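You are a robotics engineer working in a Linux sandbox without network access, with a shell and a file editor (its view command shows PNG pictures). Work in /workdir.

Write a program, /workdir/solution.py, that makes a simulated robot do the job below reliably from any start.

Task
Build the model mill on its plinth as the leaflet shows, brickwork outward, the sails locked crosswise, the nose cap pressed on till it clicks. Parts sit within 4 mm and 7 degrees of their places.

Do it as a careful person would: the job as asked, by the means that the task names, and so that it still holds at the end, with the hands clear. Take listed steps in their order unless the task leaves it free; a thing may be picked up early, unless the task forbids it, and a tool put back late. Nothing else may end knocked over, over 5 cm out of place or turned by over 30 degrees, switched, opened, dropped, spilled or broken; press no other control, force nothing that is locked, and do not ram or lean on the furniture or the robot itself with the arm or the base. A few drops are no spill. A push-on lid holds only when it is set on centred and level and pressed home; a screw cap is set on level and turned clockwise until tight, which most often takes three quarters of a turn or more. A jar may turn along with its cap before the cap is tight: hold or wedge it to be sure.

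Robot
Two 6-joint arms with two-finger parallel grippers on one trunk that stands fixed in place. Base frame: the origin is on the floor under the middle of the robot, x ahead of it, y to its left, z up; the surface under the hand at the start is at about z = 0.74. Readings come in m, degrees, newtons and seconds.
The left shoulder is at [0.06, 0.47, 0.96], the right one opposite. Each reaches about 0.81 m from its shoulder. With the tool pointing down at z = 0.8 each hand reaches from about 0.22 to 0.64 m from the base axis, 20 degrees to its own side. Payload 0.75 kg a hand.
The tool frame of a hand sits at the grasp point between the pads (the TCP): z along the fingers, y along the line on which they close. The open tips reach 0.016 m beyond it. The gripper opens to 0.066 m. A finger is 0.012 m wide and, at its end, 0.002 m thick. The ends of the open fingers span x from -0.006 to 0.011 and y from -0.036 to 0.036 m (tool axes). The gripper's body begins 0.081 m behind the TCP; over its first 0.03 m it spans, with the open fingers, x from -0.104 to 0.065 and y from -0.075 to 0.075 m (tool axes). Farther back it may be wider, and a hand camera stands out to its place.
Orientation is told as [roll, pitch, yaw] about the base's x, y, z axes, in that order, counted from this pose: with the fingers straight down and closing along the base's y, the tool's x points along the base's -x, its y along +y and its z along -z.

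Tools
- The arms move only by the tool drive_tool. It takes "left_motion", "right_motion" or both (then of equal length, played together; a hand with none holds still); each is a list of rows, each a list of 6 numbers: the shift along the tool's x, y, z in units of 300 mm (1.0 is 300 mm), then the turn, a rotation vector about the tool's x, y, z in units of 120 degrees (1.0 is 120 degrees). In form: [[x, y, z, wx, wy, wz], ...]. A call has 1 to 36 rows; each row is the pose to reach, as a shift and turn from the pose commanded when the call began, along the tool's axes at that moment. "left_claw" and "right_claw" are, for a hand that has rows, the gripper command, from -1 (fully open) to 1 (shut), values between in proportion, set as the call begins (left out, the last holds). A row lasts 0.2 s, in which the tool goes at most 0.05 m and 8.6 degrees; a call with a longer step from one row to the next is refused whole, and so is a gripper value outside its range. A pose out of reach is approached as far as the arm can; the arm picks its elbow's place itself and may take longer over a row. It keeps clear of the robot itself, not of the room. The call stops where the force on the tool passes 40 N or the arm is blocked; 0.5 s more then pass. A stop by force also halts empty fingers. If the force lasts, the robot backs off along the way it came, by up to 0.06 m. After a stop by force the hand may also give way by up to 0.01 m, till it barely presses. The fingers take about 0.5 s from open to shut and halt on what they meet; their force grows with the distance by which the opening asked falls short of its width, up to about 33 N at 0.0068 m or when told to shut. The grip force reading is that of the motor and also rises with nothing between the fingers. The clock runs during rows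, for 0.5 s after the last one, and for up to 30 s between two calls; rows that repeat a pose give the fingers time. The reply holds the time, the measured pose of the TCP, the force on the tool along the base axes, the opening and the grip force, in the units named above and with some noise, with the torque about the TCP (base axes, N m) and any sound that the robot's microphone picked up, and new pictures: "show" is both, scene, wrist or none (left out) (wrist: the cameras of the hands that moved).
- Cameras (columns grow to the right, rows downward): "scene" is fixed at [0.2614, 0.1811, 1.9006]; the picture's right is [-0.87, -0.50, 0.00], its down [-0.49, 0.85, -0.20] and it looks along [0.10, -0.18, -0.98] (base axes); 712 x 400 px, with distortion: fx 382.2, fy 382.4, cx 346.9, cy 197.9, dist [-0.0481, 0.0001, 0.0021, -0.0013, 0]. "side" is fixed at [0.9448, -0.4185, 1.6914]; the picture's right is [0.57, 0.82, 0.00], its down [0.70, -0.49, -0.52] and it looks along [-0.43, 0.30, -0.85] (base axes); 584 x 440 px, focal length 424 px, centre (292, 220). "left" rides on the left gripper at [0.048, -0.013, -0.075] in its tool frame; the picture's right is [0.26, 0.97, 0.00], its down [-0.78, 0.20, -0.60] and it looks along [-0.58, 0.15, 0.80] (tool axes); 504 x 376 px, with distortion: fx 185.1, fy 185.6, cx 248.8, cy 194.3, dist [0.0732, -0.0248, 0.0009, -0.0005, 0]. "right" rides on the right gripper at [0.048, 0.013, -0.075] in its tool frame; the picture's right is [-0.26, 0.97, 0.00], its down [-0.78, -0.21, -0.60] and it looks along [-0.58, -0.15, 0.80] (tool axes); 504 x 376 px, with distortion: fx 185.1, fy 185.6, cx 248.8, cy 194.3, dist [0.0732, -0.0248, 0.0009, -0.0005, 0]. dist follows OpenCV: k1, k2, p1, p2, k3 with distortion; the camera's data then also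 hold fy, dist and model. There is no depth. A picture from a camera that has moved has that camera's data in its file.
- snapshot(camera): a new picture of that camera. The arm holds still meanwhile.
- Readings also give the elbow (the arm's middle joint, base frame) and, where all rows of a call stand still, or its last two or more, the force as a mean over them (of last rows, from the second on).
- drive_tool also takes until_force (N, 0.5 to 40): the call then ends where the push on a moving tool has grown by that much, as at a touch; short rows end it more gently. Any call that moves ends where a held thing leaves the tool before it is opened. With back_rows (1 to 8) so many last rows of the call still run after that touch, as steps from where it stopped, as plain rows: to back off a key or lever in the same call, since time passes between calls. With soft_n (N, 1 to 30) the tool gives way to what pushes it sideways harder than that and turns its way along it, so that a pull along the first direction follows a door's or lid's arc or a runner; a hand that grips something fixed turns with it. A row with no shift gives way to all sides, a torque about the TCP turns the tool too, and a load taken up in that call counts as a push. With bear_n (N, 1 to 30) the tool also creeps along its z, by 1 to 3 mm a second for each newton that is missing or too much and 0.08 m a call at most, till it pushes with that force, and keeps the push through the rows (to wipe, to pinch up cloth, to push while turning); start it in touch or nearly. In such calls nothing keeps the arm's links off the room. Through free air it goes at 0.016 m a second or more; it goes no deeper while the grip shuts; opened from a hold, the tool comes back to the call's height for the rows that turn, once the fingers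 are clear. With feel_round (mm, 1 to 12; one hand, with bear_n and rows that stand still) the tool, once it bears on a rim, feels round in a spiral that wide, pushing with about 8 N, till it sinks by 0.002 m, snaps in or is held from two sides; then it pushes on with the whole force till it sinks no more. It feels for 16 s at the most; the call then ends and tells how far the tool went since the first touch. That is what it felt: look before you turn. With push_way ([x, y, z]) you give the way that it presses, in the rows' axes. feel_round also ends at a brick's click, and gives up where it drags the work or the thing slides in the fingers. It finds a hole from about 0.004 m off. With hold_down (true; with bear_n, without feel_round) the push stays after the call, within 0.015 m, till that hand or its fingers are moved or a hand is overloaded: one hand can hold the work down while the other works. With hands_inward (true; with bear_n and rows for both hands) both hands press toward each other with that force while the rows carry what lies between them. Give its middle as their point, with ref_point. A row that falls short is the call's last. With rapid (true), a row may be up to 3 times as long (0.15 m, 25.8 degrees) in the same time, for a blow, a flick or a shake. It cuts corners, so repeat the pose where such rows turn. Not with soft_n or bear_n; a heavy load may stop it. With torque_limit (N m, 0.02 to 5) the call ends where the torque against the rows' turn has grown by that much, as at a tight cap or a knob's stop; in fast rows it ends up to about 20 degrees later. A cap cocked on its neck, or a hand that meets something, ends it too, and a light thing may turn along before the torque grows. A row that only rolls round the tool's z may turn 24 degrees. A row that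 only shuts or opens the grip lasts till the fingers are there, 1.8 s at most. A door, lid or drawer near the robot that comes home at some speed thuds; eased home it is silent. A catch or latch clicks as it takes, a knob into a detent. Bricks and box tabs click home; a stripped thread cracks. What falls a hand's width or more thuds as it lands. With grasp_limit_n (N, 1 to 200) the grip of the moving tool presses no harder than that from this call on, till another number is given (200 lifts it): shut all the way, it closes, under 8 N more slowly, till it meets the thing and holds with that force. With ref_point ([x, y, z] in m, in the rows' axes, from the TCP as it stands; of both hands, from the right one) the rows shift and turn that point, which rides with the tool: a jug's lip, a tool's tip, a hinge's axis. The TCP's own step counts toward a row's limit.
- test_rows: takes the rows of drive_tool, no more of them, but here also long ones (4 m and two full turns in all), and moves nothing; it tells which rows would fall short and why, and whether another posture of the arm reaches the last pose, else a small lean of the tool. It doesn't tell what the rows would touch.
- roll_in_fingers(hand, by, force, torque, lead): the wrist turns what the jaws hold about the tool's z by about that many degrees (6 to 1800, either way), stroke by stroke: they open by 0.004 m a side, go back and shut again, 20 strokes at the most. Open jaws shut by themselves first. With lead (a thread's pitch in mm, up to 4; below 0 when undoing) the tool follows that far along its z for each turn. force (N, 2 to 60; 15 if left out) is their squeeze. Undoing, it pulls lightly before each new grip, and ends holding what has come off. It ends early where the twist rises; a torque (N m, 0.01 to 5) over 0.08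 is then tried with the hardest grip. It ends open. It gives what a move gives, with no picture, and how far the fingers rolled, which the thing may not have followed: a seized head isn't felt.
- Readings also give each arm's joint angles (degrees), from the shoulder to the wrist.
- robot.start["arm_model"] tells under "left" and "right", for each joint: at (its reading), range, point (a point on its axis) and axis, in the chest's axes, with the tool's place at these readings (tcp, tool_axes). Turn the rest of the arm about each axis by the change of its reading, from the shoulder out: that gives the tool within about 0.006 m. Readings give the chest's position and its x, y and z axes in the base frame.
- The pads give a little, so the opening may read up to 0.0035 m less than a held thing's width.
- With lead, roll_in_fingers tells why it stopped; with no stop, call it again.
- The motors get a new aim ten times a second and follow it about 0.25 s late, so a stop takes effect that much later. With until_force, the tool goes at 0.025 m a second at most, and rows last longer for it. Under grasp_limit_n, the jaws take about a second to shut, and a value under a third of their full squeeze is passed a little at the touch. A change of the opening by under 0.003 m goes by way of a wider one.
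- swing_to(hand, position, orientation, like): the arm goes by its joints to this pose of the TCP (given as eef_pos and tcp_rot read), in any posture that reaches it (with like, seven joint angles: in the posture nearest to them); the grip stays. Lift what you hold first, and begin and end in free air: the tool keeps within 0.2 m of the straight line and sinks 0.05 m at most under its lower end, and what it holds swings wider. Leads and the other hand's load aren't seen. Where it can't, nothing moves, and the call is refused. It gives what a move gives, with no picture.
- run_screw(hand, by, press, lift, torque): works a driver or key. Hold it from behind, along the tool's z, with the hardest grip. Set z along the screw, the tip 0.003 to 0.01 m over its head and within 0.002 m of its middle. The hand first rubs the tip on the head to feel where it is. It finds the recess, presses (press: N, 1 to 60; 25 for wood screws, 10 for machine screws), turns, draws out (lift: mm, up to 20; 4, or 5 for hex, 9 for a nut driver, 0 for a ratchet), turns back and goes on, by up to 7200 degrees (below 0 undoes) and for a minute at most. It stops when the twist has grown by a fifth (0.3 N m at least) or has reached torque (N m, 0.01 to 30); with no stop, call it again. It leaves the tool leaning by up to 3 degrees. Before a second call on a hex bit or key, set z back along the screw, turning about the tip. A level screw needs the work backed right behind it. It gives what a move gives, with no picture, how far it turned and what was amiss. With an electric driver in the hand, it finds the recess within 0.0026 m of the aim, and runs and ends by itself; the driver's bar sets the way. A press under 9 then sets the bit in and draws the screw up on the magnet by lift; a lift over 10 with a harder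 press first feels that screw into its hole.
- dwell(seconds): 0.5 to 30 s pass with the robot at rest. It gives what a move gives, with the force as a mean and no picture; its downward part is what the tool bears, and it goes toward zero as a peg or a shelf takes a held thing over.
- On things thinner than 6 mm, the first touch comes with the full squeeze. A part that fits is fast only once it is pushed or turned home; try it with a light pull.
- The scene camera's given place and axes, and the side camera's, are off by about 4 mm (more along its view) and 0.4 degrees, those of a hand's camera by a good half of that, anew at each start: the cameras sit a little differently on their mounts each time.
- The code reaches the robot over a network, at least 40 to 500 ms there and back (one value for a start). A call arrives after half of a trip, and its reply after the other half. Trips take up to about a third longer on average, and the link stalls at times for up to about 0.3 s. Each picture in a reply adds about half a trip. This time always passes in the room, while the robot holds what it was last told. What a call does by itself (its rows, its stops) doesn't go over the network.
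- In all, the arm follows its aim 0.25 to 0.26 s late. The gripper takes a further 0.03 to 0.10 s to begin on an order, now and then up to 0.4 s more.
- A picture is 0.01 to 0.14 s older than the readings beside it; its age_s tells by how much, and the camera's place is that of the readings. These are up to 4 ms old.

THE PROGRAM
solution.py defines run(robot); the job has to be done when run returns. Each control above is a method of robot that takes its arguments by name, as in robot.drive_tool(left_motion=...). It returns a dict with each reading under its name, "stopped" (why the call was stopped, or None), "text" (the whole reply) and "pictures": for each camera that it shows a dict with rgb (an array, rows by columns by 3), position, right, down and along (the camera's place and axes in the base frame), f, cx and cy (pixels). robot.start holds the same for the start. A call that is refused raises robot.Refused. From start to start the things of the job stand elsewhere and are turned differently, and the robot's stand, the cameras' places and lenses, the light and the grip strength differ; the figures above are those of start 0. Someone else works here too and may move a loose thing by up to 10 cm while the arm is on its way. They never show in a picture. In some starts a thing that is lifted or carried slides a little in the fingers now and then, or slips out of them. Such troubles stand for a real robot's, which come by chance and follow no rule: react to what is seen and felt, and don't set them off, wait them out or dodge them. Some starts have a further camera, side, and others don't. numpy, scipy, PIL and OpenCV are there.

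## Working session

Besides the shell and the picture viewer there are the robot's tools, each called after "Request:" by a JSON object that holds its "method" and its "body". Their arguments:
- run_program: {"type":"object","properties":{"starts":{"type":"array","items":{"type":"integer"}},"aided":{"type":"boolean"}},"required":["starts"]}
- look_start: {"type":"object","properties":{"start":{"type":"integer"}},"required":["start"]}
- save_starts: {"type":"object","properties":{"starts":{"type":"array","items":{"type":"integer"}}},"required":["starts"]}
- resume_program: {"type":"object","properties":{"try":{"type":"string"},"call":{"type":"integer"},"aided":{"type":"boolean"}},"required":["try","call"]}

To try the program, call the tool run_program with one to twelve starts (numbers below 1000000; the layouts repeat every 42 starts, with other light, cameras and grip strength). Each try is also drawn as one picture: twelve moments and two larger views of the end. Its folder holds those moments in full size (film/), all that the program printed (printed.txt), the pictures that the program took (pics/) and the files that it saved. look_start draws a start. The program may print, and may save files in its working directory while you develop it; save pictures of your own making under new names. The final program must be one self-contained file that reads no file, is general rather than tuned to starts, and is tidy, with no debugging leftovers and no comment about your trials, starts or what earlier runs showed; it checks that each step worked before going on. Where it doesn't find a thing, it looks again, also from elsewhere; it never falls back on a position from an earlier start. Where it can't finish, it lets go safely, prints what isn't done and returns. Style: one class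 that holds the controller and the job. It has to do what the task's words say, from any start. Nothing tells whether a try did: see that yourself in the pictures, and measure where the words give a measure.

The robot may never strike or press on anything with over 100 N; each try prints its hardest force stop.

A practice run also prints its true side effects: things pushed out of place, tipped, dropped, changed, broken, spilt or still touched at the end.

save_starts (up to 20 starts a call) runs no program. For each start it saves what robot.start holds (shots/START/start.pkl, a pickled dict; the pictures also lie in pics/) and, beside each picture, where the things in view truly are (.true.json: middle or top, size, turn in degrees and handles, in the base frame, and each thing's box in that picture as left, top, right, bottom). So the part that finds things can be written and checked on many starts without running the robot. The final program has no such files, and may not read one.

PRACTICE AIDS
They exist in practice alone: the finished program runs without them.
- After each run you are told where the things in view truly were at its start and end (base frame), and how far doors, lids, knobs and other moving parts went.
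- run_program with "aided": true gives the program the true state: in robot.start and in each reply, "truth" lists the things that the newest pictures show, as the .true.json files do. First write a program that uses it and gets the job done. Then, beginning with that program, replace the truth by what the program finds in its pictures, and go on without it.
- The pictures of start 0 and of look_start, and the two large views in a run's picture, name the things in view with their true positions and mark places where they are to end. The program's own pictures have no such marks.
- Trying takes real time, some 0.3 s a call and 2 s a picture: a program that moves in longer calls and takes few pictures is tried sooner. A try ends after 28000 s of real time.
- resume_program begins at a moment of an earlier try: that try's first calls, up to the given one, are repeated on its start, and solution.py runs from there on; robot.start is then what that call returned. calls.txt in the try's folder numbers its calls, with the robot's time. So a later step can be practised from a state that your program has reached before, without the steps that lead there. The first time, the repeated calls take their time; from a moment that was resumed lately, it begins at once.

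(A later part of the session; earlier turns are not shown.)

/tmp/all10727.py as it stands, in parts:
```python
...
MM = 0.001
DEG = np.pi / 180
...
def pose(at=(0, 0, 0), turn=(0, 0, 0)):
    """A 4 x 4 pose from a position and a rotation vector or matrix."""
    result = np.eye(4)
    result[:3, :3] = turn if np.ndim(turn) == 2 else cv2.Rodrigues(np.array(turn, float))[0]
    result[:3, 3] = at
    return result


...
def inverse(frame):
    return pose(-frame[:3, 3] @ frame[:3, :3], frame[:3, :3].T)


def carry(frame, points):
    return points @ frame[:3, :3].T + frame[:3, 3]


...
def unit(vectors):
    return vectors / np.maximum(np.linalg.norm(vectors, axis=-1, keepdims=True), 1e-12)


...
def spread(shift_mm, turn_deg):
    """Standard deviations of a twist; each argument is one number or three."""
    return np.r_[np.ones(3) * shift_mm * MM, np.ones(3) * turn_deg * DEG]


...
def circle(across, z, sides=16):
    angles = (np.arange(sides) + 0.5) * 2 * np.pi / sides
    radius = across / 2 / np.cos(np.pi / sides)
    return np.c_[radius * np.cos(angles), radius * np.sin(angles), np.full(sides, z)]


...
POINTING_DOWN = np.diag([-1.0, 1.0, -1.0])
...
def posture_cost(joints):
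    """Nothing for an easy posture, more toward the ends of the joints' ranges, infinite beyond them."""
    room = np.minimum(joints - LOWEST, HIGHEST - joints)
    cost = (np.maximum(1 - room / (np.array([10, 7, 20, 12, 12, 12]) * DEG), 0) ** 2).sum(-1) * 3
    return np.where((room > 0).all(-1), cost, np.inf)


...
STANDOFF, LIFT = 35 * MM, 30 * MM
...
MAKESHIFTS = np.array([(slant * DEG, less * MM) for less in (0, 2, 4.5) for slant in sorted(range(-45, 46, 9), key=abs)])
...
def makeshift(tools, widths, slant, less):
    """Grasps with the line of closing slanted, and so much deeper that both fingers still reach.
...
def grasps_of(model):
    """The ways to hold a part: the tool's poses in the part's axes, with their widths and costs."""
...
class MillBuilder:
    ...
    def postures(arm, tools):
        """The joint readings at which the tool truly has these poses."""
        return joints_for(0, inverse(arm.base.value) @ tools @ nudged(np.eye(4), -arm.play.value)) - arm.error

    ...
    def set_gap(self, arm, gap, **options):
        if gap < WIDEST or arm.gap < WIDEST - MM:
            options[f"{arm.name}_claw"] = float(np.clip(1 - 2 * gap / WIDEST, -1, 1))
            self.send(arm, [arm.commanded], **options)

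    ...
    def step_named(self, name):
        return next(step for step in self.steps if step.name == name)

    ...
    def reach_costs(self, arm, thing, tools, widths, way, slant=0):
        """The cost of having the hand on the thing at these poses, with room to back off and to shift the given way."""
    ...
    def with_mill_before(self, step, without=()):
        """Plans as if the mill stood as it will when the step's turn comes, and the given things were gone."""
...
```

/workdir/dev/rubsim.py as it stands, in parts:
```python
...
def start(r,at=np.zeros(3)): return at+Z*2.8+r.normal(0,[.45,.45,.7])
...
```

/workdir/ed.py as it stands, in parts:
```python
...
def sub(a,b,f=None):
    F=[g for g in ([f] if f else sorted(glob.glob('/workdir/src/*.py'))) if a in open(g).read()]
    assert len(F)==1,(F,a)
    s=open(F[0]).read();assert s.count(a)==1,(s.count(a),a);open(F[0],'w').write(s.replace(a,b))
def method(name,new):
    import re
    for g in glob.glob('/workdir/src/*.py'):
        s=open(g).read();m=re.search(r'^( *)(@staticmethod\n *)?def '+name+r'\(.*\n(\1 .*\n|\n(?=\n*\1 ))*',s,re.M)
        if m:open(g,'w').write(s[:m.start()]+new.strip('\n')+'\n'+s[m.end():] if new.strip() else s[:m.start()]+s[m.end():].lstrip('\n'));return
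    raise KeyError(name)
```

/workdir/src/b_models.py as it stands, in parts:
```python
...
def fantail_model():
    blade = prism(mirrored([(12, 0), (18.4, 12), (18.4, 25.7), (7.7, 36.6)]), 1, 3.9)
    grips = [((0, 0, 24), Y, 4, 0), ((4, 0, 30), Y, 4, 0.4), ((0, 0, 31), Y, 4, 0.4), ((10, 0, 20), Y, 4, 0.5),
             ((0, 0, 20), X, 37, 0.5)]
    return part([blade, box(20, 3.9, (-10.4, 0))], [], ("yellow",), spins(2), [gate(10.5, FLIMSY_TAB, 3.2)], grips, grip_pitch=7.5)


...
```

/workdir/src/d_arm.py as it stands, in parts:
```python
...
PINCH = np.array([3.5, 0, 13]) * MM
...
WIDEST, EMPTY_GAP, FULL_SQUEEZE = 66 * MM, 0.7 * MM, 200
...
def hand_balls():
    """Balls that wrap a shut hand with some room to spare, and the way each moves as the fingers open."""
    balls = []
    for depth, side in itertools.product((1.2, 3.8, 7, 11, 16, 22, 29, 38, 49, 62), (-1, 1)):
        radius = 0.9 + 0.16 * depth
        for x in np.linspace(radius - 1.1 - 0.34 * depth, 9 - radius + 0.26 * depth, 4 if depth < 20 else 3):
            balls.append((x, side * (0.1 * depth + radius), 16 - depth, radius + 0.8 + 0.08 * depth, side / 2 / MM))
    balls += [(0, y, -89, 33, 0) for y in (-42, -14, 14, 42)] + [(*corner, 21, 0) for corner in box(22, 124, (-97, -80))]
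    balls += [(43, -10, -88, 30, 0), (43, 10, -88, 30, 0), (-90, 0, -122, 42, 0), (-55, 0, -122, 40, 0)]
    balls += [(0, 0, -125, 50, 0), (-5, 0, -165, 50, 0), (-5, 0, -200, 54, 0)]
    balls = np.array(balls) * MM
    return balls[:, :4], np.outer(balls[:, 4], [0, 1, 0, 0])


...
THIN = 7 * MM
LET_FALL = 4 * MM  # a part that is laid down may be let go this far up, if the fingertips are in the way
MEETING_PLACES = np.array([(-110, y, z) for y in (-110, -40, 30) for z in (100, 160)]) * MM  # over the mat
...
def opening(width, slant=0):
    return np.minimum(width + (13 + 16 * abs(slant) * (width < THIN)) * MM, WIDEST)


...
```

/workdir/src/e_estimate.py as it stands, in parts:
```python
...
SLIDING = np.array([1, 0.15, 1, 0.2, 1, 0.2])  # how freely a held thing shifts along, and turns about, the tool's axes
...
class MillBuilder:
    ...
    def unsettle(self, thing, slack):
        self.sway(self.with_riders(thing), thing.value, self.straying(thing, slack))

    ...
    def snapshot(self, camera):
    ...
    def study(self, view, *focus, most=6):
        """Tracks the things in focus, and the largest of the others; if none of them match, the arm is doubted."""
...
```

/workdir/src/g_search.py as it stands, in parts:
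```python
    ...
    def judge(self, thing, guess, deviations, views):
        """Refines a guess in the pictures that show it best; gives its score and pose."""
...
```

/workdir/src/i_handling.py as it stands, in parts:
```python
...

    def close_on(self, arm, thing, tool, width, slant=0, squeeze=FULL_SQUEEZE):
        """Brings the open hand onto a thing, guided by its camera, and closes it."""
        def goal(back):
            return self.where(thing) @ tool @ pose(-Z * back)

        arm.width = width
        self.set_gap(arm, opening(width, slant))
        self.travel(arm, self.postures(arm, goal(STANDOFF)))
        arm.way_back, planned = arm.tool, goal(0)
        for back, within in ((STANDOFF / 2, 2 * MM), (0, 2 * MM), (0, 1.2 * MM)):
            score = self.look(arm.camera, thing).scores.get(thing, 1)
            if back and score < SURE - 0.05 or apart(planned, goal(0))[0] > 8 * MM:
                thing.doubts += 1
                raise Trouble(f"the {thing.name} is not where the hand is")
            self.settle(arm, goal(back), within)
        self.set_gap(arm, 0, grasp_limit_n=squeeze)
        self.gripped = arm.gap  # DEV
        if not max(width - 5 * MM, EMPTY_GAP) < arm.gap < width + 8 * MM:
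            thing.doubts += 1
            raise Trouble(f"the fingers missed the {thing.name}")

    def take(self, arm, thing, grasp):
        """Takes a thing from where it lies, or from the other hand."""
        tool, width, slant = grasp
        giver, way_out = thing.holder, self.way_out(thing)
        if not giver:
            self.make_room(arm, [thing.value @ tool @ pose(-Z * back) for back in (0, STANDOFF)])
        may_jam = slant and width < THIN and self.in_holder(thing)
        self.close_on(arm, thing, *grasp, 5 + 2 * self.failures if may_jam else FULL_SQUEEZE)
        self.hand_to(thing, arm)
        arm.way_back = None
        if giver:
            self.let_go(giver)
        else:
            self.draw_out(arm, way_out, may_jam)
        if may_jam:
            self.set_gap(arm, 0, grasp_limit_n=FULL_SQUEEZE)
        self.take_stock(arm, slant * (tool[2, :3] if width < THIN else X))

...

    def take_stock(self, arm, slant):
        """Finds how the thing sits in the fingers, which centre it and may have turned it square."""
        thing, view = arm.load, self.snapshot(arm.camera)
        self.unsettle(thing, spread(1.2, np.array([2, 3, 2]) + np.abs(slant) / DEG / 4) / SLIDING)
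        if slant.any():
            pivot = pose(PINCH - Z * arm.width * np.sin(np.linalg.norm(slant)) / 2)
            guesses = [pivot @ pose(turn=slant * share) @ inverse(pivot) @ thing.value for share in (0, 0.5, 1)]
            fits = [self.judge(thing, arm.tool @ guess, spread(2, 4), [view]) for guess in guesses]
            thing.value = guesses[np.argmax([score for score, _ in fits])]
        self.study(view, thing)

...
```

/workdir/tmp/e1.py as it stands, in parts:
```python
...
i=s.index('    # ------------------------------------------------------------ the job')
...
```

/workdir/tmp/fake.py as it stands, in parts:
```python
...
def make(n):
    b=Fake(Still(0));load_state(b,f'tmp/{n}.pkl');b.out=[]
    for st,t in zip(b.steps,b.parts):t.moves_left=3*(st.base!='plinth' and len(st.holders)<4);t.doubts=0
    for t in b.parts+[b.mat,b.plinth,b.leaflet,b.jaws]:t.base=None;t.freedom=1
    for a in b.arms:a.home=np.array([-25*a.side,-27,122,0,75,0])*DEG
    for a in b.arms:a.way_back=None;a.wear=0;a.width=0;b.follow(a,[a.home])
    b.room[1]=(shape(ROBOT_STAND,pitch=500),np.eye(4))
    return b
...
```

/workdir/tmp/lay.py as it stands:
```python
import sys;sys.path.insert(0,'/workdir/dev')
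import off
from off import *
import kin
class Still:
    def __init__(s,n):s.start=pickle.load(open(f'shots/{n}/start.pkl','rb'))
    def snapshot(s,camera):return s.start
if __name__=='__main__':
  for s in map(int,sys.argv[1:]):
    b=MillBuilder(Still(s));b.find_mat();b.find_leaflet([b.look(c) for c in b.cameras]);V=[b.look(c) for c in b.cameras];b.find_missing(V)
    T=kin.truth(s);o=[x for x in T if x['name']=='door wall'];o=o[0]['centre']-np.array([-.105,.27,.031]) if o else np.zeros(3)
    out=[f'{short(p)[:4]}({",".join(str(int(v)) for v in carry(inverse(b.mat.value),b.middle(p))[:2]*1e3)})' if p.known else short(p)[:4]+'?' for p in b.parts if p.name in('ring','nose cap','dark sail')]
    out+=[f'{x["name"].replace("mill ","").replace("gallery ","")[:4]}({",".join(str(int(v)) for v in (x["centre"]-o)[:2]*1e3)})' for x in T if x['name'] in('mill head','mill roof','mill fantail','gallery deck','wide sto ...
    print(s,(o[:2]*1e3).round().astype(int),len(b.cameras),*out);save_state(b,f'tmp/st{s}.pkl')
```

```bash
cd /workdir && cat dev/off.py | head -80; cat tmp/fake.py | head -70; python3 -c "
import pickle
s=pickle.load(open('shots/0/start.pkl','rb'))
import json
print(s['arm_model']['right'])
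"
```

```text
import os,sys
os.environ['OFFLINE']='1';os.environ['OMP_NUM_THREADS']='1';os.environ['OPENBLAS_NUM_THREADS']='1'
sys.path.insert(0,'/workdir');import mk
_fn=f'/tmp/all{os.getpid()}.py';_s=mk.source()+open('/workdir/dev/harness.py').read();open(_fn,'w').write(_s);exec(compile(_s,_fn,'exec'))
def use(n): exec(compile(open(f'/workdir/dev/{n}.py').read(),f'/workdir/dev/{n}.py','exec'),globals());return globals()
def free_survey(cls,d,upto=999):
    b=cls(Replay(d));R=b.robot;done=set();b.views=[]
    while R.i+1<len(R.L) and R.n<upto:
        k,kw,r=R.L[R.i+1]
        if k!='snapshot':b.note(getattr(R,k)());continue
        c=[c for c in b.cameras+[a.camera for a in b.arms] if c.name==kw['camera']][0]
        if c.holder and c not in done:done.add(c);b.calibrate_camera(c.holder)
        elif not b.mat.known:b.find_mat();b.find_leaflet([b.look(c) for c in b.cameras])
        else:b.views.append(b.look(c))
    return b
def _hook(t,e,tb):
    for f in traceback.extract_tb(tb)[-4:]:print(' ',f.name,f.lineno,f.line[:150])
    print(t.__name__,e)
sys.excepthook=_hook
import sys;sys.path.insert(0,'/workdir/dev');sys.path.insert(0,'/workdir/tmp')
import off
from off import *
from lay import Still
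Still.Refused=type('R',(Exception,),{})
class Fake(MillBuilder):
    out=None
    def report(s,*a):pass
    def say(s,*a):pass
    def follow(s,arm,P,*k):
        if not np.isfinite(P).all():raise Trouble('reach')
        s.note_pose(arm,joint_frames(arm.shoulder,np.array(P[-1]))[-1]);return {'text':'click'}
    def set_gap(s,arm,g,**k): arm.gap=g if g>arm.width else arm.width-MM
    def regain_aim(s,a):pass
    def snapshot(s,c):return Record(pose=s.where(c),scores={})
    def study(s,v,*f,**k):v.scores={t:.9 for t in f};return v
    def study_again(s,*a):pass
    def judge(s,t,g,*a):s.j=getattr(s,'j',0)+1e-7;return .9+s.j,g
    def identify(s,*a):return 0,None
    def press_home(s,w):s.glide(w.arm,s.seating(w,0));s.out+=[f'nowatch {short(w.step)}']*(len(w.cameras)<2)
    def squeeze(s,*a):s.clicked=True
    def brace(s,a):
        try:super().brace(a)
        finally:c=s.brace_costs;s.out.append(f'BRACE{a.name[0]} {c[0,:144].min():.1f} {c[:,:144].min():.1f} {c[:,144:].min():.1f}')
    def recover(s,t):s.out.append('!'+str(t).replace('the ','')+'<'+'/'.join(f.name for f in traceback.extract_tb(t.__traceback__)[3:])+'>'*('way' in str(t)) if 'way' in str(t) else '!'+str(t)[:8]);sys.stdout=None;super().recover(t);sys.stdout=sys.__stdout__
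    def search(s,t):raise Trouble('lost')
    def take(s,arm,t,g):
        if not t.holder and (s.plan_cost[0]>6 or abs(g[2])>.2):s.out.append(f'{short(t)}:{arm.name[0]}{s.plan_cost[0]:.0f}'+(f'sk{g[2]/DEG:.0f}' if g[2] else '')+f'w{g[1]*1e3:.0f}')
        super().take(arm,t,g)
    def change_grasp(s,t,f,tk):s.out.append('PASS' if tk else 'LAY');super().change_grasp(t,f,tk)
    def park(s,t):s.out.append('PARK');super().park(t)
def make(n):
    b=Fake(Still(0));load_state(b,f'tmp/{n}.pkl');b.out=[]
    for st,t in zip(b.steps,b.parts):t.moves_left=3*(st.base!='plinth' and len(st.holders)<4);t.doubts=0
    for t in b.parts+[b.mat,b.plinth,b.leaflet,b.jaws]:t.base=None;t.freedom=1
    for a in b.arms:a.home=np.array([-25*a.side,-27,122,0,75,0])*DEG
    for a in b.arms:a.way_back=None;a.wear=0;a.width=0;b.follow(a,[a.home])
    b.room[1]=(shape(ROBOT_STAND,pitch=500),np.eye(4))
    return b
if __name__=='__main__':
  for n in sys.argv[1:]:
    b=make(n);t0=time.time()
    for st in b.steps:
        if st is b.steps[-1]:o=b.out;b.out=[];save_state(b,f'tmp/cap_{n}.pkl');b.out=o
        C=[t for t in b.loose_parts(st) if t.known]
        if not C or not b.attempt(lambda:b.add(st),2):
            t=b.arms[0].load or b.arms[1].load
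            if t:b.hand_to(t,None);t.known=False
            if not t or t.model is not st.model:t=b.loose_parts(st)[0]
            b.put(t,b.seat(st),spread(0,0));b.built[st.name]=t;b.out+=['FAIL '+short(st)]*bool(C)
    print(n,b.mat.value[:2,3],' '.join(b.out),f'{time.time()-t0:.0f}s',flush=True)
{'at': [53.26, 22.84, 0.0, 68.25, 0.09, 90.31, 52.84], 'range': [[-175.0, 175.0], [-104.0, 70.0], [0.0, 0.0], [2.0, 178.0], [-175.0, 175.0], [-105.0, 126.0], [-175.0, 175.0]], 'point': [[0.06, -0.47, -0.0481], [0.06, -0.47, 0.0], [0.06, -0.47, 0.0], [0.1625, -0.3327, 0.2534], [0.2821, -0.1725, 0.2495], [0.3419, -0.0923, 0.2476], [0.3403, -0.0943, 0.1429]], 'axis': [[0.0, 0.0, 1.0], [-0.8013, 0.5982, 0.0], [0.0, 0.0, 0.0], [-0.8013, 0.5982, 0.0], [0.5981, 0.8012, -0.0191], [-0.8013, 0.5982, 0.0015], [-0.0159, -0.0187, -0.9997]], 'slides': [False, False, False, False, False, False, False], 'tcp': [0.3388, -0.0961, 0.0479], 'tool_axes': [[-0.9999, -0.0064, 0.0152], [-0.0066, 0.9998, -0.0186], [-0.0151, -0.0187, -0.9997]]}
```

```bash
cd /workdir && python3 -c "
import cv2,numpy as np
a=cv2.imread('start0/pics/000_side.png');print(a.shape)
import glob
I=[]
for n in (0,22,28):
    f=glob.glob(f'shots/{n}/pics/*side*.png')
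    if f:I.append(cv2.imread(f[0]))
    print(n,f)
for n in (513,):
    for c in ('left','right'):
        I.append(cv2.resize(cv2.imread(glob.glob(f'shots/{n}/pics/*{c}*.png')[0]),(584,440)))
I=I[:1]+I[-2:]
cv2.imwrite('tmp/a.png',np.hstack(I))
"
```

```text
(440, 584, 3)
0 ['shots/0/pics/000_side.png']
22 ['shots/22/pics/000_side.png']
28 ['shots/28/pics/000_side.png']
```

View /workdir/tmp/a.png

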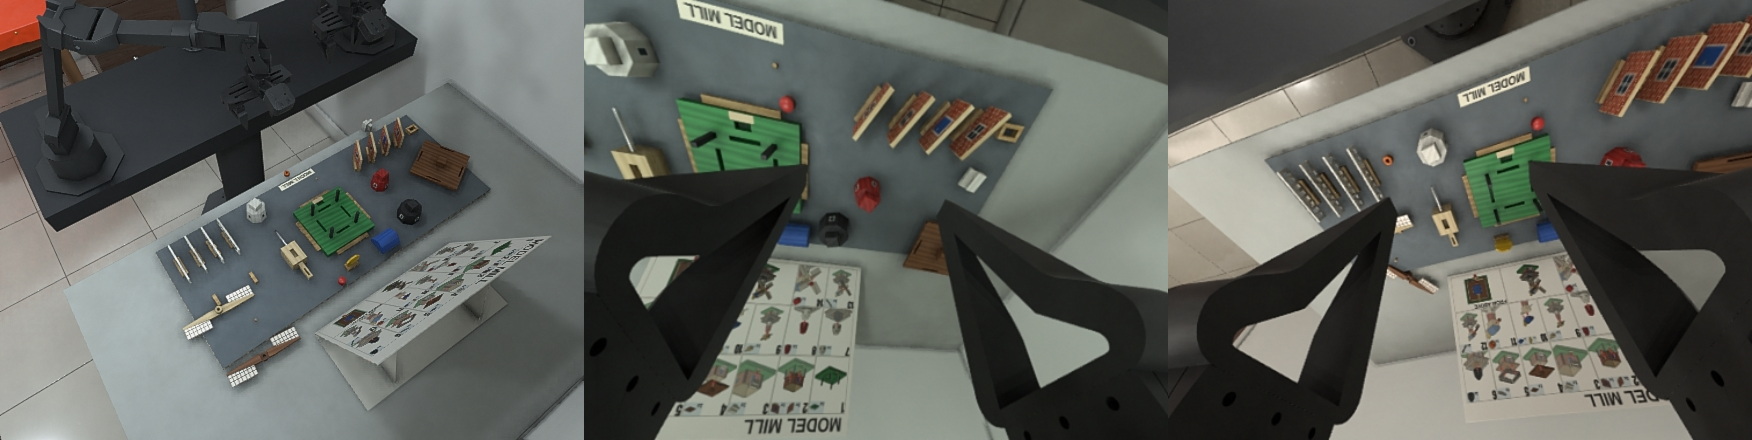

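```bash
cd /workdir && cat > tmp/handpic.py <<'E'
import sys;sys.path.insert(0,'/workdir/dev')
from off import *
import pickle,glob
best=[]
for d in sys.argv[1:]:
    f=open(f'runs/{d}/calls.pkl','rb');last=None
    while 1:
        try:c=pickle.load(f)
        except Exception:break
        r=c[2]
        if not isinstance(r,dict):continue
        if 'left_eef_pos' in r:last=r
        if c[0]=='snapshot' and c[1]['camera'] in('left','right'):
            p=list(r['pictures'].values())[0];o='left' if c[1]['camera']=='right' else 'right'
            T=pose(np.array(last[o+'_eef_pos']),Rotation.from_euler('xyz',last[o+'_tcp_rot'],degrees=True).as_matrix()@POINTING_DOWN)
            C=pose(np.array(p['position']),np.array([p['right'],p['down'],p['along']]).T)
            R=inverse(C)@T;q=carry(R,np.array([.048,0,-.085]));v=unit(inverse(R)[:3,3]-[.048,0,-.085])
            if q[2]>.05 and abs(q[0]/q[2])<.9 and -.8<q[1]/q[2]<-.05:best.append((q[2]+.3*(1-abs(v[1])),d,c[1].get('n'),R,p,o,v))
best.sort(key=lambda b:b[0]);I=[];seen=[]
for s,d,n,R,p,o,v in best:
    if any(abs(v@u)>.985 and oo==o for u,oo in seen):continue
    seen.append((v,o));im=cv2.imdecode(p['rgb'],1)[...,::-1];im=(255*(im/255)**.5).astype(np.uint8);im=cv2.resize(im,None,fx=1.5,fy=1.5,interpolation=cv2.INTER_CUBIC)
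    K=np.array([[p['f'],0,p['cx']],[0,p.get('fy',p['f']),p['cy']],[0,0,1]])
    def pr(P):return (cv2.projectPoints(carry(R,np.array(P,float)*MM),np.zeros(3),np.zeros(3),K,np.array(p['dist'],float))[0][:,0]*1.5).round().astype(int)
    for u in pr([[48,13*(1 if o=='right' else -1),-75]]):cv2.circle(im,tuple(map(int,u)),4,(0,0,255),1)
    for u in pr([[x,0,z] for x in range(-100,81,20) for z in (-81,-111)]):cv2.circle(im,tuple(map(int,u)),1,(0,255,255),-1)
    for u in pr([[65,0,z] for z in range(-111,-80,3)]):cv2.circle(im,tuple(map(int,u)),1,(0,255,0),-1)
    print(d,n,o,v.round(2));I.append(im)
    if len(I)==4:break
cv2.imwrite('tmp/a.png',np.vstack([np.hstack(I[:2]),np.hstack(I[2:4])]))
E
python3 tmp/handpic.py 022_start93 022_start101 022_start88 022_start117
```

```text
022_start101 None right [-0.18 -0.97  0.13]
022_start93 None left [-0.51 -0.85 -0.1 ]
022_start93 None left [-0.16  0.96  0.22]
022_start93 None left [-0.16 -0.94  0.29]
```

View /workdir/tmp/a.png

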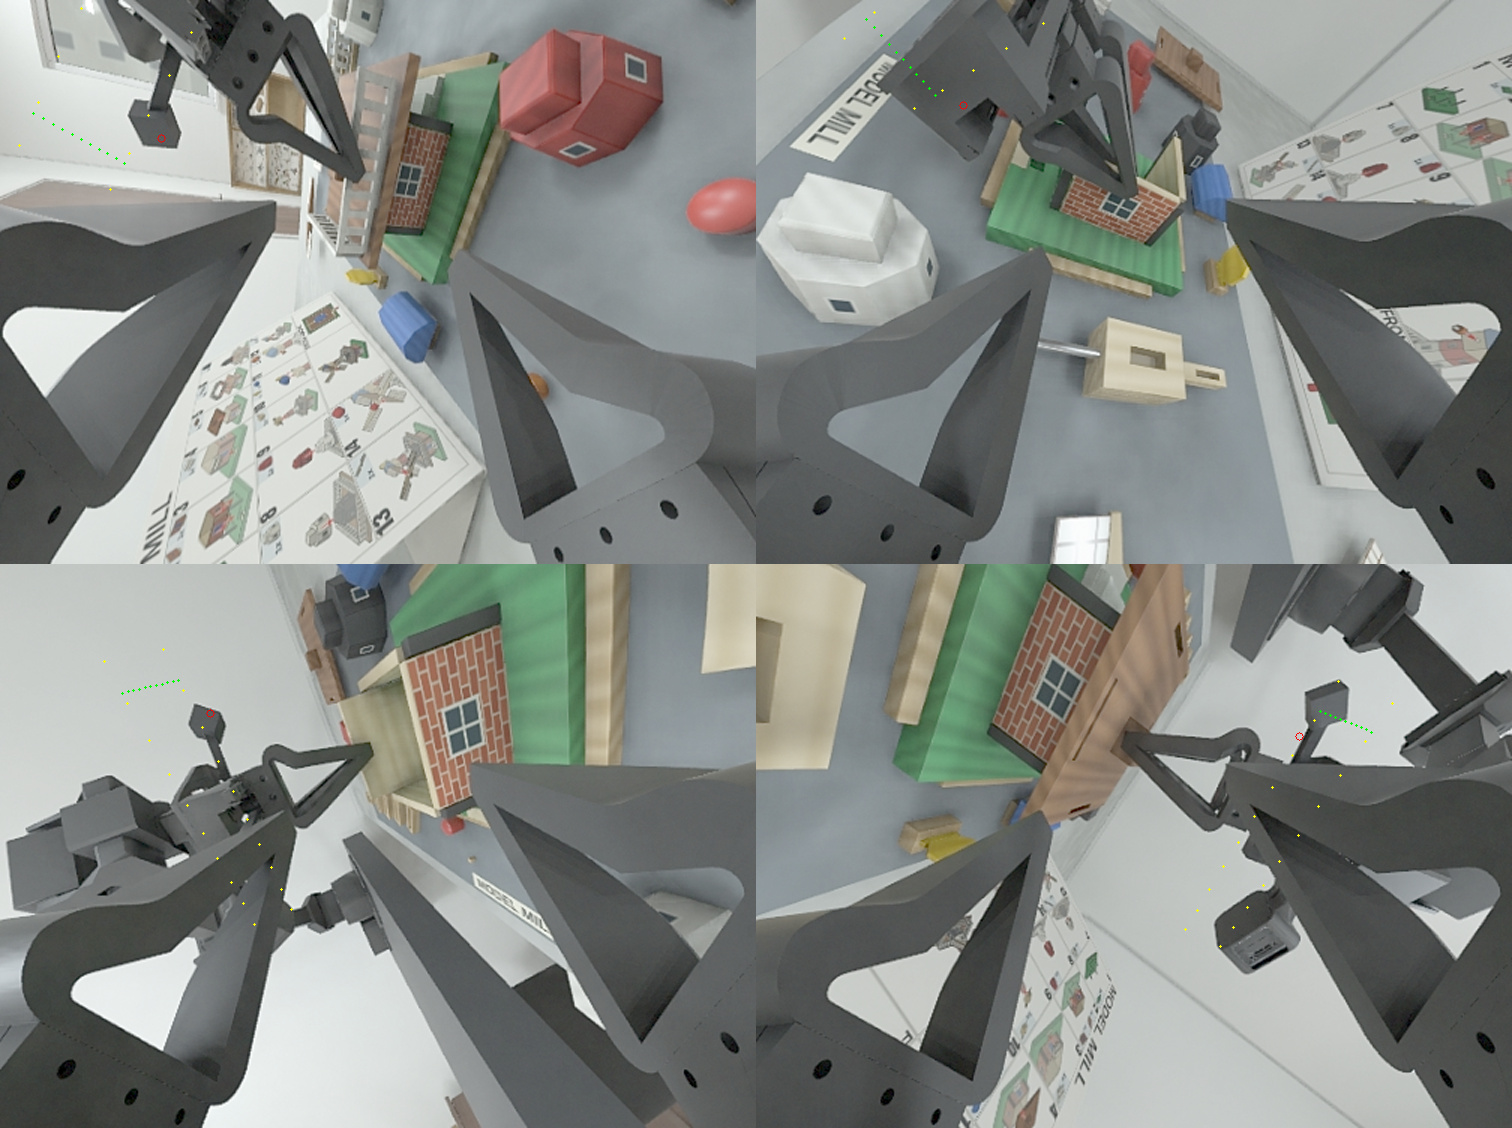

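```bash
cd /workdir && bash dev/lg.sh 022_88 70 100 'look' | cut -c1-150; bash dev/lg.sh 022_88 756 830 'look|lined' | cut -c1-150; echo; bash dev/lg.sh 022_117 70 110 'look' | cut -c1-150;  bash dev/lg.sh 022_117 780 810 'look|lined' | cut -c1-150; diff tmp/src_run022/d_arm.py src/d_arm.py;  diff tmp/src_run022/b_models.py src/b_models.py; diff tmp/src_run022/h_plan.py src/h_plan.py; diff tmp/src_run022/i_handling.py src/i_handling.py | grep '^<'
```

```text
70 SURVEY widestor:0.68 medistor:0.69
70 STEP back window wall
70 take left fantail cost 16.7 w 37 slant 9 at [-.5 -1.4 17.5] dir [-.2 -.5 -.9]
81 drawn 0 [ .5  -1.1  13.68]
83 took gap 37.1 36.9 [1.3 .2 1.9 -1.2 1.4 -.1]
83 change lay [-120.5 -25.8 5.9] up [.1 .9 .3]
90 take left back window wall cost .6 w 6 slant 0 at [0 0 41] dir [-.3 0 -1]
100 drawn 0 [ .66 -.58 13.2 ]
760 left [-.1 -.1 -.1 -.2 .4 -.1] base [.6 .3 -.2 .3 -.3 .2]
760 DONE head [1 .7 .9 -.1 .3 .1]
760 STEP fantail
764 inspect fantail .70 [0 -.6 -.5 -.7 -.3 1.4] at [-128.5 -36.8 1.8] up [0 1 0]
764 take left fantail cost 15.9 w 37 slant 0 at [0 2 20.3] dir [0 -1 -.1]
777 took gap 35.9 35.9 [-2.2 0 1.3 -.3 .2 -.2]
777 fit fantail left [-18.5 39.2 79.2 -94.5 68.1 119.3]
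789 saw [-.6 -.2 7.5 -.1 -.3 -.3] v0.7 [.5 .2 7] base [1.6 0 .2 .3 0 -.2]
791 saw [-.6 -.2 5.1 -.3 -.4 -.2] v0 [.3 .2 4.7] base [1.4 -.1 .2 .3 -.1 -.3]
793 saw [-1.1 -.8 1 -.8 -1.3 -.2] v0 [.6 -.2 -.2] base [1.8 0 .6 .3 1 -.5]
798 left [0 -.5 .3 -.4 .1 -.7] base [.5 -.1 .6 .2 -.2 -.3]
798 DONE fantail [1.4 -.7 1.6 -.1 .2 -.8]
798 STEP roof
798 take left roof cost 1.1 w 46 slant 0 at [0 0 5] dir [-.5 0 -.9]
808 drawn 0 [-.79  .83  8.2 ]
809 drawn .7 [ 1.25 08 12.64]
811 took gap 44.6 44.6 [-.9 -.1 .2 1.2 -.1 .5]
811 fit roof left [-50.2 27.7 70.4 24.3 63.7 124]
828 saw [-.2 .2 7.1 0 .3 .5] v0.7 [-.8 .2 7.3] base [-1 .2 -.4 -.9 -.4 -.6]
830 saw [.3 -1.1 .7 .1 .1 .2] v0 [.6 -1.1 .4] base [.1 0 -.8 -1.1 -.7 -.7]

70 SURVEY medistor:0.69 lighsail:0.69
70 STEP back window wall
70 take left fantail cost 25.1 w 4 slant -27 at [12 -.4 23.4] dir [-.5 -.5 -.7]
83 drawn .7 [-1.77 -2.61 12.43]
86 took gap 7.6 2.9 [-4.7 1 -1 30 -.2 -.8]
86 change lay [-51.3 292.5 13] up [.9 0 .4]
92 take left roof cost 10.1 w 54 slant -9 at [-.7 -2.1 10.4] dir [-.2 -.5 -.9]
106 drawn 0 [ .89 -.48 11.09]
107 drawn .7 [ .58 -1.98 16.71]
109 took gap 54.9 54.6 [-.3 -.6 -.5 1.6 .2 0]
109 change lay [16.3 261.3 11.2] up [0 0 1]
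785 left [.6 .2 -.3 -.5 .1 -.3] base [.1 -.7 .8 1.1 -.4 .1]
785 DONE head [2.9 .1 .6 -.1 0 .2]
785 STEP fantail
789 inspect fantail .84 [0 .1 -.1 .3 0 0] at [-43.4 293.7 18.3] up [.9 0 .4]
789 take left fantail cost .3 w 4 slant 0 at [0 0 24] dir [-.7 0 -.7]
800 took gap 2.9 2.9 [.6 -.1 -.8 0 -.4 -.6]
800 fit fantail left [-45 40.9 51.8 39 59.1 -57]
127c127,128
< MAKESHIFTS = np.array([(slant * DEG, less * MM) for less in (0, 2, 4.5) for slant in (0, -9, 9, -18, 18, -27, 27, -36, 36)])
---
> MAKESHIFTS = np.array([(slant * DEG, less * MM) for less in (0, 2, 4.5) for slant in sorted(range(-45, 46, 9), key=abs)])
> THIN = 7 * MM
133,134c134,135
< def opening(width):
<     return np.minimum(width + 13 * MM, WIDEST)
---
> def opening(width, slant=0):
>     return np.minimum(width + (13 + 16 * abs(slant) * (width < THIN)) * MM, WIDEST)
144,146c145,151
<     """Grasps with the line of closing slanted, and so much deeper that both fingers still reach."""
<     tools = tools @ pose(PINCH, X * slant) @ pose(-PINCH - Z * less)
<     return shifted(tools, tools[..., :3, 2] * np.expand_dims(widths, -1) * abs(np.sin(slant)) / 2)
---
>     """Grasps with the line of closing slanted, and so much deeper that both fingers still reach.
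>     A thin part is taken askew about its own upright, for any other twist would wedge it in its holder."""
>     thin = (widths < THIN)[:, None, None]
>     pivots = np.where(thin, pose(PINCH - 3 * MM * Z), pose(PINCH))
>     tips = tools @ pivots
>     tips[..., :3, :3] = np.where(thin, rotation(Z * slant) @ tips[..., :3, :3], tips[..., :3, :3] @ rotation(X * slant))
>     return shifted(tips @ np.linalg.inv(pivots), tips[..., :3, 2] * (widths * abs(np.sin(slant)) / 2 - less)[:, None])
169c174
<         rooms = np.array([straddles(model, makeshift(tools, widths, *how), opening(widths)) for how in MAKESHIFTS])
---
>         rooms = np.array([straddles(model, makeshift(tools, widths, *how), opening(widths, how[0])) for how in MAKESHIFTS])
172,173c177,179
<         twisting = np.maximum((widths < 7 * MM) * bites / (9 * MM), 1)  # a deep bite askew jams a thin part in its holder
<         extras = (twisting * MAKESHIFTS[:, :1] / (14 * DEG)) ** 2 + (MAKESHIFTS[:, 1:] / (1.2 * MM)) ** 2
---
>         off_centre = tools[:, 0] @ np.r_[PINCH, 1] - tools[:, 0, 2] * (bites[0] - 4 * MM)
>         cocking = np.where(widths < THIN, 0.4 + (off_centre / (20 * MM)) ** 2, 1)  # a thin part held askew by its side jams
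>         extras = cocking * (MAKESHIFTS[:, :1] / (14 * DEG)) ** 2 + (MAKESHIFTS[:, 1:] / (1.2 * MM)) ** 2
135c135
<     grips = [((0, 0, 24), Y, 4, 0), ((4, 0, 30), Y, 4, 0.4), ((10, 0, 20), Y, 4, 0.5), ((12.5, 0, 24), Y, 4, 0.8),
---
>     grips = [((0, 0, 24), Y, 4, 0), ((4, 0, 30), Y, 4, 0.4), ((0, 0, 31), Y, 4, 0.4), ((10, 0, 20), Y, 4, 0.5),
42c42
<     def reach_costs(self, arm, thing, tools, widths, way):
---
>     def reach_costs(self, arm, thing, tools, widths, way, slant=0):
50c50
<             balls = self.arm_balls(arm, postures[:, fine], opening(np.broadcast_to(widths, fine.shape)[fine]))
---
>             balls = self.arm_balls(arm, postures[:, fine], opening(np.broadcast_to(widths, fine.shape)[fine], slant))
80c80
<                 costs = costs[worth] + self.reach_costs(arm, thing, self.where(thing) @ tools, widths, self.way_out(thing))
---
>                 costs = costs[worth] + self.reach_costs(arm, thing, self.where(thing) @ tools, widths, self.way_out(thing), how[0])
<             if score < SURE - 0.05:
<     def close_on(self, arm, thing, tool, width, squeeze=FULL_SQUEEZE):
<         self.set_gap(arm, opening(width))
<         may_jam = slant and width < 7 * MM and self.in_holder(thing)
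<         self.close_on(arm, thing, tool, width, 5 + 2 * self.failures if may_jam else FULL_SQUEEZE)
<         self.take_stock(arm, slant)
<         self.unsettle(thing, spread(1.2, np.array([2 + abs(slant) / DEG / 4, 3, 2])) / SLIDING)
<         if slant:
<             squared = pose(PINCH - Z * arm.width * abs(np.sin(slant)) / 2)
<             guesses = [squared @ pose(turn=X * slant * share) @ inverse(squared) @ thing.value for share in (0, 0.5, 1)]
<             thing.value = max(guesses, key=lambda guess: self.judge(thing, arm.tool @ guess, spread(1.5, 3), [view])[0])
<             if not thing.known:
<                 self.search(thing)
<                 thing.doubts = 1
<             if thing.doubts or not self.in_holder(thing):
<                 self.inspect(thing)
<                 with contextlib.suppress(Trouble):
<                     self.inspect(thing)
<                 if not thing.known:
<                     self.search(thing)
```

```bash
cd /workdir && cp -r src tmp/src_run023 && cp tmp/src_run022/d_arm.py tmp/src_run022/h_plan.py tmp/src_run022/b_models.py src/ && cat ed.py && python3 - <<'E'
from ed import *
sub("def close_on(self, arm, thing, tool, width, slant=0, squeeze=FULL_SQUEEZE):","def close_on(self, arm, thing, tool, width, squeeze=FULL_SQUEEZE):")
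sub("self.set_gap(arm, opening(width, slant))","self.set_gap(arm, opening(width))")
sub("self.close_on(arm, thing, *grasp, 5 + 2","self.close_on(arm, thing, tool, width, 5 + 2")
sub("self.take_stock(arm, slant * (tool[2, :3] if width < THIN else X))","self.take_stock(arm, slant)")
method("take_stock",'''    def take_stock(self, arm, slant):
        """Finds how the thing sits in the fingers, which centre it and may have turned it square."""
        thing, view = arm.load, self.snapshot(arm.camera)
        self.unsettle(thing, spread(1.2, np.array([2 + abs(slant) / DEG / 4, 3, 2])) / SLIDING)
        if slant:
            pivot = pose(PINCH - Z * arm.width * abs(np.sin(slant)) / 2)
            guesses = [pivot @ pose(turn=X * slant * share) @ inverse(pivot) @ thing.value for share in (0, 0.5, 1)]
            thing.value = max(guesses, key=lambda guess: self.judge(thing, arm.tool @ guess, spread(2, 4), [view])[0])
        self.study(view, thing)
''')
sub("LET_FALL = 4 * MM","THIN = 7 * MM\nLET_FALL = 4 * MM")
sub("(widths < 7 * MM) * bites","(widths < THIN) * bites")
sub("balls += [(43, -10, -88, 30, 0), (43, 10, -88, 30, 0), (-90, 0, -122, 42, 0), (-55, 0, -122, 40, 0)]\n    balls += [(0, 0, -125, 50, 0),",
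    "balls += [(x, side * x / 3.7, z, radius, 0) for x, z, radius in ((52.6, -81.4, 19), (32, -85, 13)) for side in (-1, 1)]\n    balls += [(-90, 0, -122, 42, 0), (-55, 0, -122, 40, 0), (0, 0, -125, 50, 0),")
sub("""             ((0, 0, 20), X, 37, 0.5)]""","""             ((0, 0, 20), X, 37, 0.5), ((0, 0, 18.85), unit(36.8 * X + 13.7 * Z), 39.3, 1)]""")
E
grep -n "0, 0, 20), X, 37" -B3 -A2 src/b_models.py; python3 - <<'E'
import pickle,numpy as np,glob
from scipy.spatial.transform import Rotation
for n in (0,1,2,3,9,20,33,513,471):
    s=pickle.load(open(f'/workdir/shots/{n}/start.pkl','rb'));o=[]
    for a in('left','right'):
        R=Rotation.from_euler('xyz',s[a+'_tcp_rot'],degrees=True).as_matrix()@np.diag([-1,1,-1]);o.append((R.T@(np.array(s['pictures'][a]['position'])-s[a+'_eef_pos'])*1e3).round())
    print(n,*o)
E
```

```text
import glob
def sub(a,b,f=None):
    F=[g for g in ([f] if f else sorted(glob.glob('/workdir/src/*.py'))) if a in open(g).read()]
    assert len(F)==1,(F,a)
    s=open(F[0]).read();assert s.count(a)==1,(s.count(a),a);open(F[0],'w').write(s.replace(a,b))
def method(name,new):
    import re
    for g in glob.glob('/workdir/src/*.py'):
        s=open(g).read();m=re.search(r'^( *)(@staticmethod\n *)?def '+name+r'\(.*\n(\1 .*\n|\n(?=\n*\1 ))*',s,re.M)
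        if m:open(g,'w').write(s[:m.start()]+new.strip('\n')+'\n'+s[m.end():] if new.strip() else s[:m.start()]+s[m.end():].lstrip('\n'));return
    raise KeyError(name)
133-def fantail_model():
134-    blade = prism(mirrored([(12, 0), (18.4, 12), (18.4, 25.7), (7.7, 36.6)]), 1, 3.9)
135-    grips = [((0, 0, 24), Y, 4, 0), ((4, 0, 30), Y, 4, 0.4), ((10, 0, 20), Y, 4, 0.5), ((12.5, 0, 24), Y, 4, 0.8),
136:             ((0, 0, 20), X, 37, 0.5), ((0, 0, 18.85), unit(36.8 * X + 13.7 * Z), 39.3, 1)]
137-    return part([blade, box(20, 3.9, (-10.4, 0))], [], ("yellow",), spins(2), [gate(10.5, FLIMSY_TAB, 3.2)], grips, grip_pitch=7.5)
138-
0 [ 47. -13. -74.] [ 48.  11. -75.]
1 [ 48. -12. -73.] [ 46.  12. -75.]
2 [ 48. -13. -74.] [ 49.  12. -75.]
3 [ 48. -13. -74.] [ 48.  12. -75.]
9 [ 48. -13. -74.] [ 48.  11. -75.]
20 [ 48. -12. -74.] [ 47.  11. -75.]
33 [ 48. -13. -74.] [ 48.  14. -74.]
513 [ 47. -12. -74.] [ 47.  14. -75.]
471 [ 48. -13. -74.] [ 49.  13. -75.]
```

```bash
cd /workdir && cat > tmp/fan2.py <<'E'
import sys;sys.path.insert(0,'/workdir/tmp')
from fake import *
for n in sys.argv[1:]:
    b=make(n);st=b.step_named('fantail');t=b.parts[b.steps.index(st)];G=grasps_of(t.model);L=t.model.likenesses
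    print(n,b.mat.value[:2,3])
    for when in (b.steps[0],st):
      with b.with_mill_before(when,b.parts[:b.steps.index(st)] if when is st else ()):
        o=[]
        for arm in b.arms:
          for nm,wide in (('F',4),('E',37),('C',39.3)):
            R=[]
            for how,ex in zip(MAKESHIFTS,G.extras):
                w=np.isfinite(ex)&(abs(G.widths-wide*MM)<1e-4)
                if not w.any():continue
                T=t.value@makeshift(L[:,None]@G.tools,G.widths,*how)[:,w]
                c=b.reach_costs(arm,t,T,G.widths[w],Z*LIFT);tot=c+ex[w]+G.costs[w];i=np.unravel_index(tot.argmin(),tot.shape)
                if np.isfinite(tot[i]):R.append((tot[i],how[0]/DEG,how[1]/MM,c[i],float(posture_cost(b.postures(arm,T[i]))),np.degrees(np.arcsin(-T[i][2,2])),ex[w][i[1]]))
            for r in sorted(R,key=lambda r:r[0])[:1+(nm=='C')]:o.append(f'{arm.name[0]}{nm} {r[0]:.1f}(s{r[1]:.0f} l{r[2]:.0f} r{r[3]:.1f} p{r[4]:.1f} a{r[5]:.0f} x{r[6]:.1f})')
        print('  ','late ' if when is st else 'early',' '.join(o))
E
python3 tmp/fan2.py sv22 sv27 sv28 sv30 sv37 sv40 sv110 sv41 sv45 sv48 sv77 sv100
```

```text
sv22 [0.525  0.0032]
   early rF 5.7(s27 l0 r0.8 p0.5 a39 x4.1) rE 10.1(s27 l0 r5.9 p4.2 a45 x3.7)
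   late  rF 8.6(s27 l0 r3.2 p0.8 a27 x4.6)
sv27 [0.5202 0.099 ]
   early lF 6.8(s-27 l0 r0.9 p0.1 a45 x5.1) lE 7.9(s27 l0 r3.7 p1.4 a45 x3.7)
   late  
sv28 [ 0.5201 -0.0001]
   early rF 5.6(s27 l0 r0.7 p0.3 a39 x4.1) rE 8.2(s27 l0 r4.0 p2.4 a45 x3.7)
   late  rF 8.4(s27 l0 r3.0 p0.4 a27 x4.6)
sv30 [0.5211 0.0054]
   early rF 5.8(s18 l0 r3.0 p2.4 a35 x1.9) rE 8.3(s-27 l0 r4.1 p1.8 a45 x3.7)
   late  rF 5.6(s18 l0 r2.8 p2.4 a35 x1.9)
sv37 [ 0.5314 -0.0015]
   early rF 6.2(s27 l0 r1.3 p1.0 a39 x4.1) rE 21.6(s-18 l4 r5.4 p2.3 a35 x15.7)
   late  rF 9.0(s27 l0 r3.7 p1.4 a26 x4.6)
sv40 [ 0.524  -0.0013]
   early rF 5.7(s27 l0 r0.8 p0.5 a39 x4.1) rE 9.3(s27 l0 r5.1 p3.6 a45 x3.7)
   late  rF 8.5(s27 l0 r3.1 p0.7 a26 x4.6)
sv110 [ 0.5256 -0.0148]
   early rF 7.8(s27 l0 r2.9 p2.6 a39 x4.1) rE 10.7(s-27 l2 r3.7 p3.3 a39 x6.5)
   late  rF 10.2(s27 l0 r4.8 p2.4 a27 x4.6)
sv41 [0.4739 0.0971]
   early lF 1.3(s-9 l0 r0.2 p0.0 a51 x0.7) lE 1.4(s9 l0 r0.5 p0.0 a59 x0.4) rF 26.5(s-36 l4 r4.1 p2.8 a40 x21.6)
   late  rF 13.3(s27 l2 r6.0 p3.8 a27 x6.5)
sv45 [0.474  0.0502]
   early lF 3.9(s-18 l0 r0.9 p0.6 a42 x2.6) lE 7.8(s27 l0 r3.6 p0.7 a45 x3.7) rF 3.4(s-18 l0 r0.8 p0.5 a43 x1.8) rE 7.3(s27 l0 r3.1 p1.0 a45 x3.7)
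   late  rF 3.6(s18 l0 r0.9 p0.4 a36 x1.9)
sv48 [0.4894 0.0386]
   early lF 3.4(s-18 l0 r0.4 p0.1 a42 x2.6) lE 8.7(s27 l0 r4.5 p0.8 a45 x3.7) rF 3.3(s-18 l0 r0.6 p0.4 a42 x1.8) rE 7.4(s-27 l0 r3.2 p1.1 a45 x3.7)
   late  rF 3.4(s18 l0 r0.7 p0.2 a36 x1.9)
sv77 [0.4785 0.0535]
   early lF 4.9(s-18 l0 r1.9 p1.6 a42 x2.6) lE 8.0(s27 l0 r3.8 p1.1 a45 x3.7) rF 3.1(s-18 l0 r0.5 p0.2 a43 x1.8) rE 7.4(s-27 l0 r3.2 p0.7 a45 x3.7)
   late  rF 3.3(s18 l0 r0.6 p0.1 a36 x1.9)
sv100 [ 0.4685 -0.0042]
   early lF 11.3(s-27 l2 r4.2 p3.4 a39 x6.7) rF 2.2(s9 l0 r1.0 p0.6 a37 x0.5) rE 2.8(s18 l0 r0.7 p0.0 a56 x1.7)
   late  rF 2.2(s9 l0 r1.0 p0.6 a37 x0.5) rE 56.0(s-36 l4 r34.8 p0.2 a49 x20.7)
```

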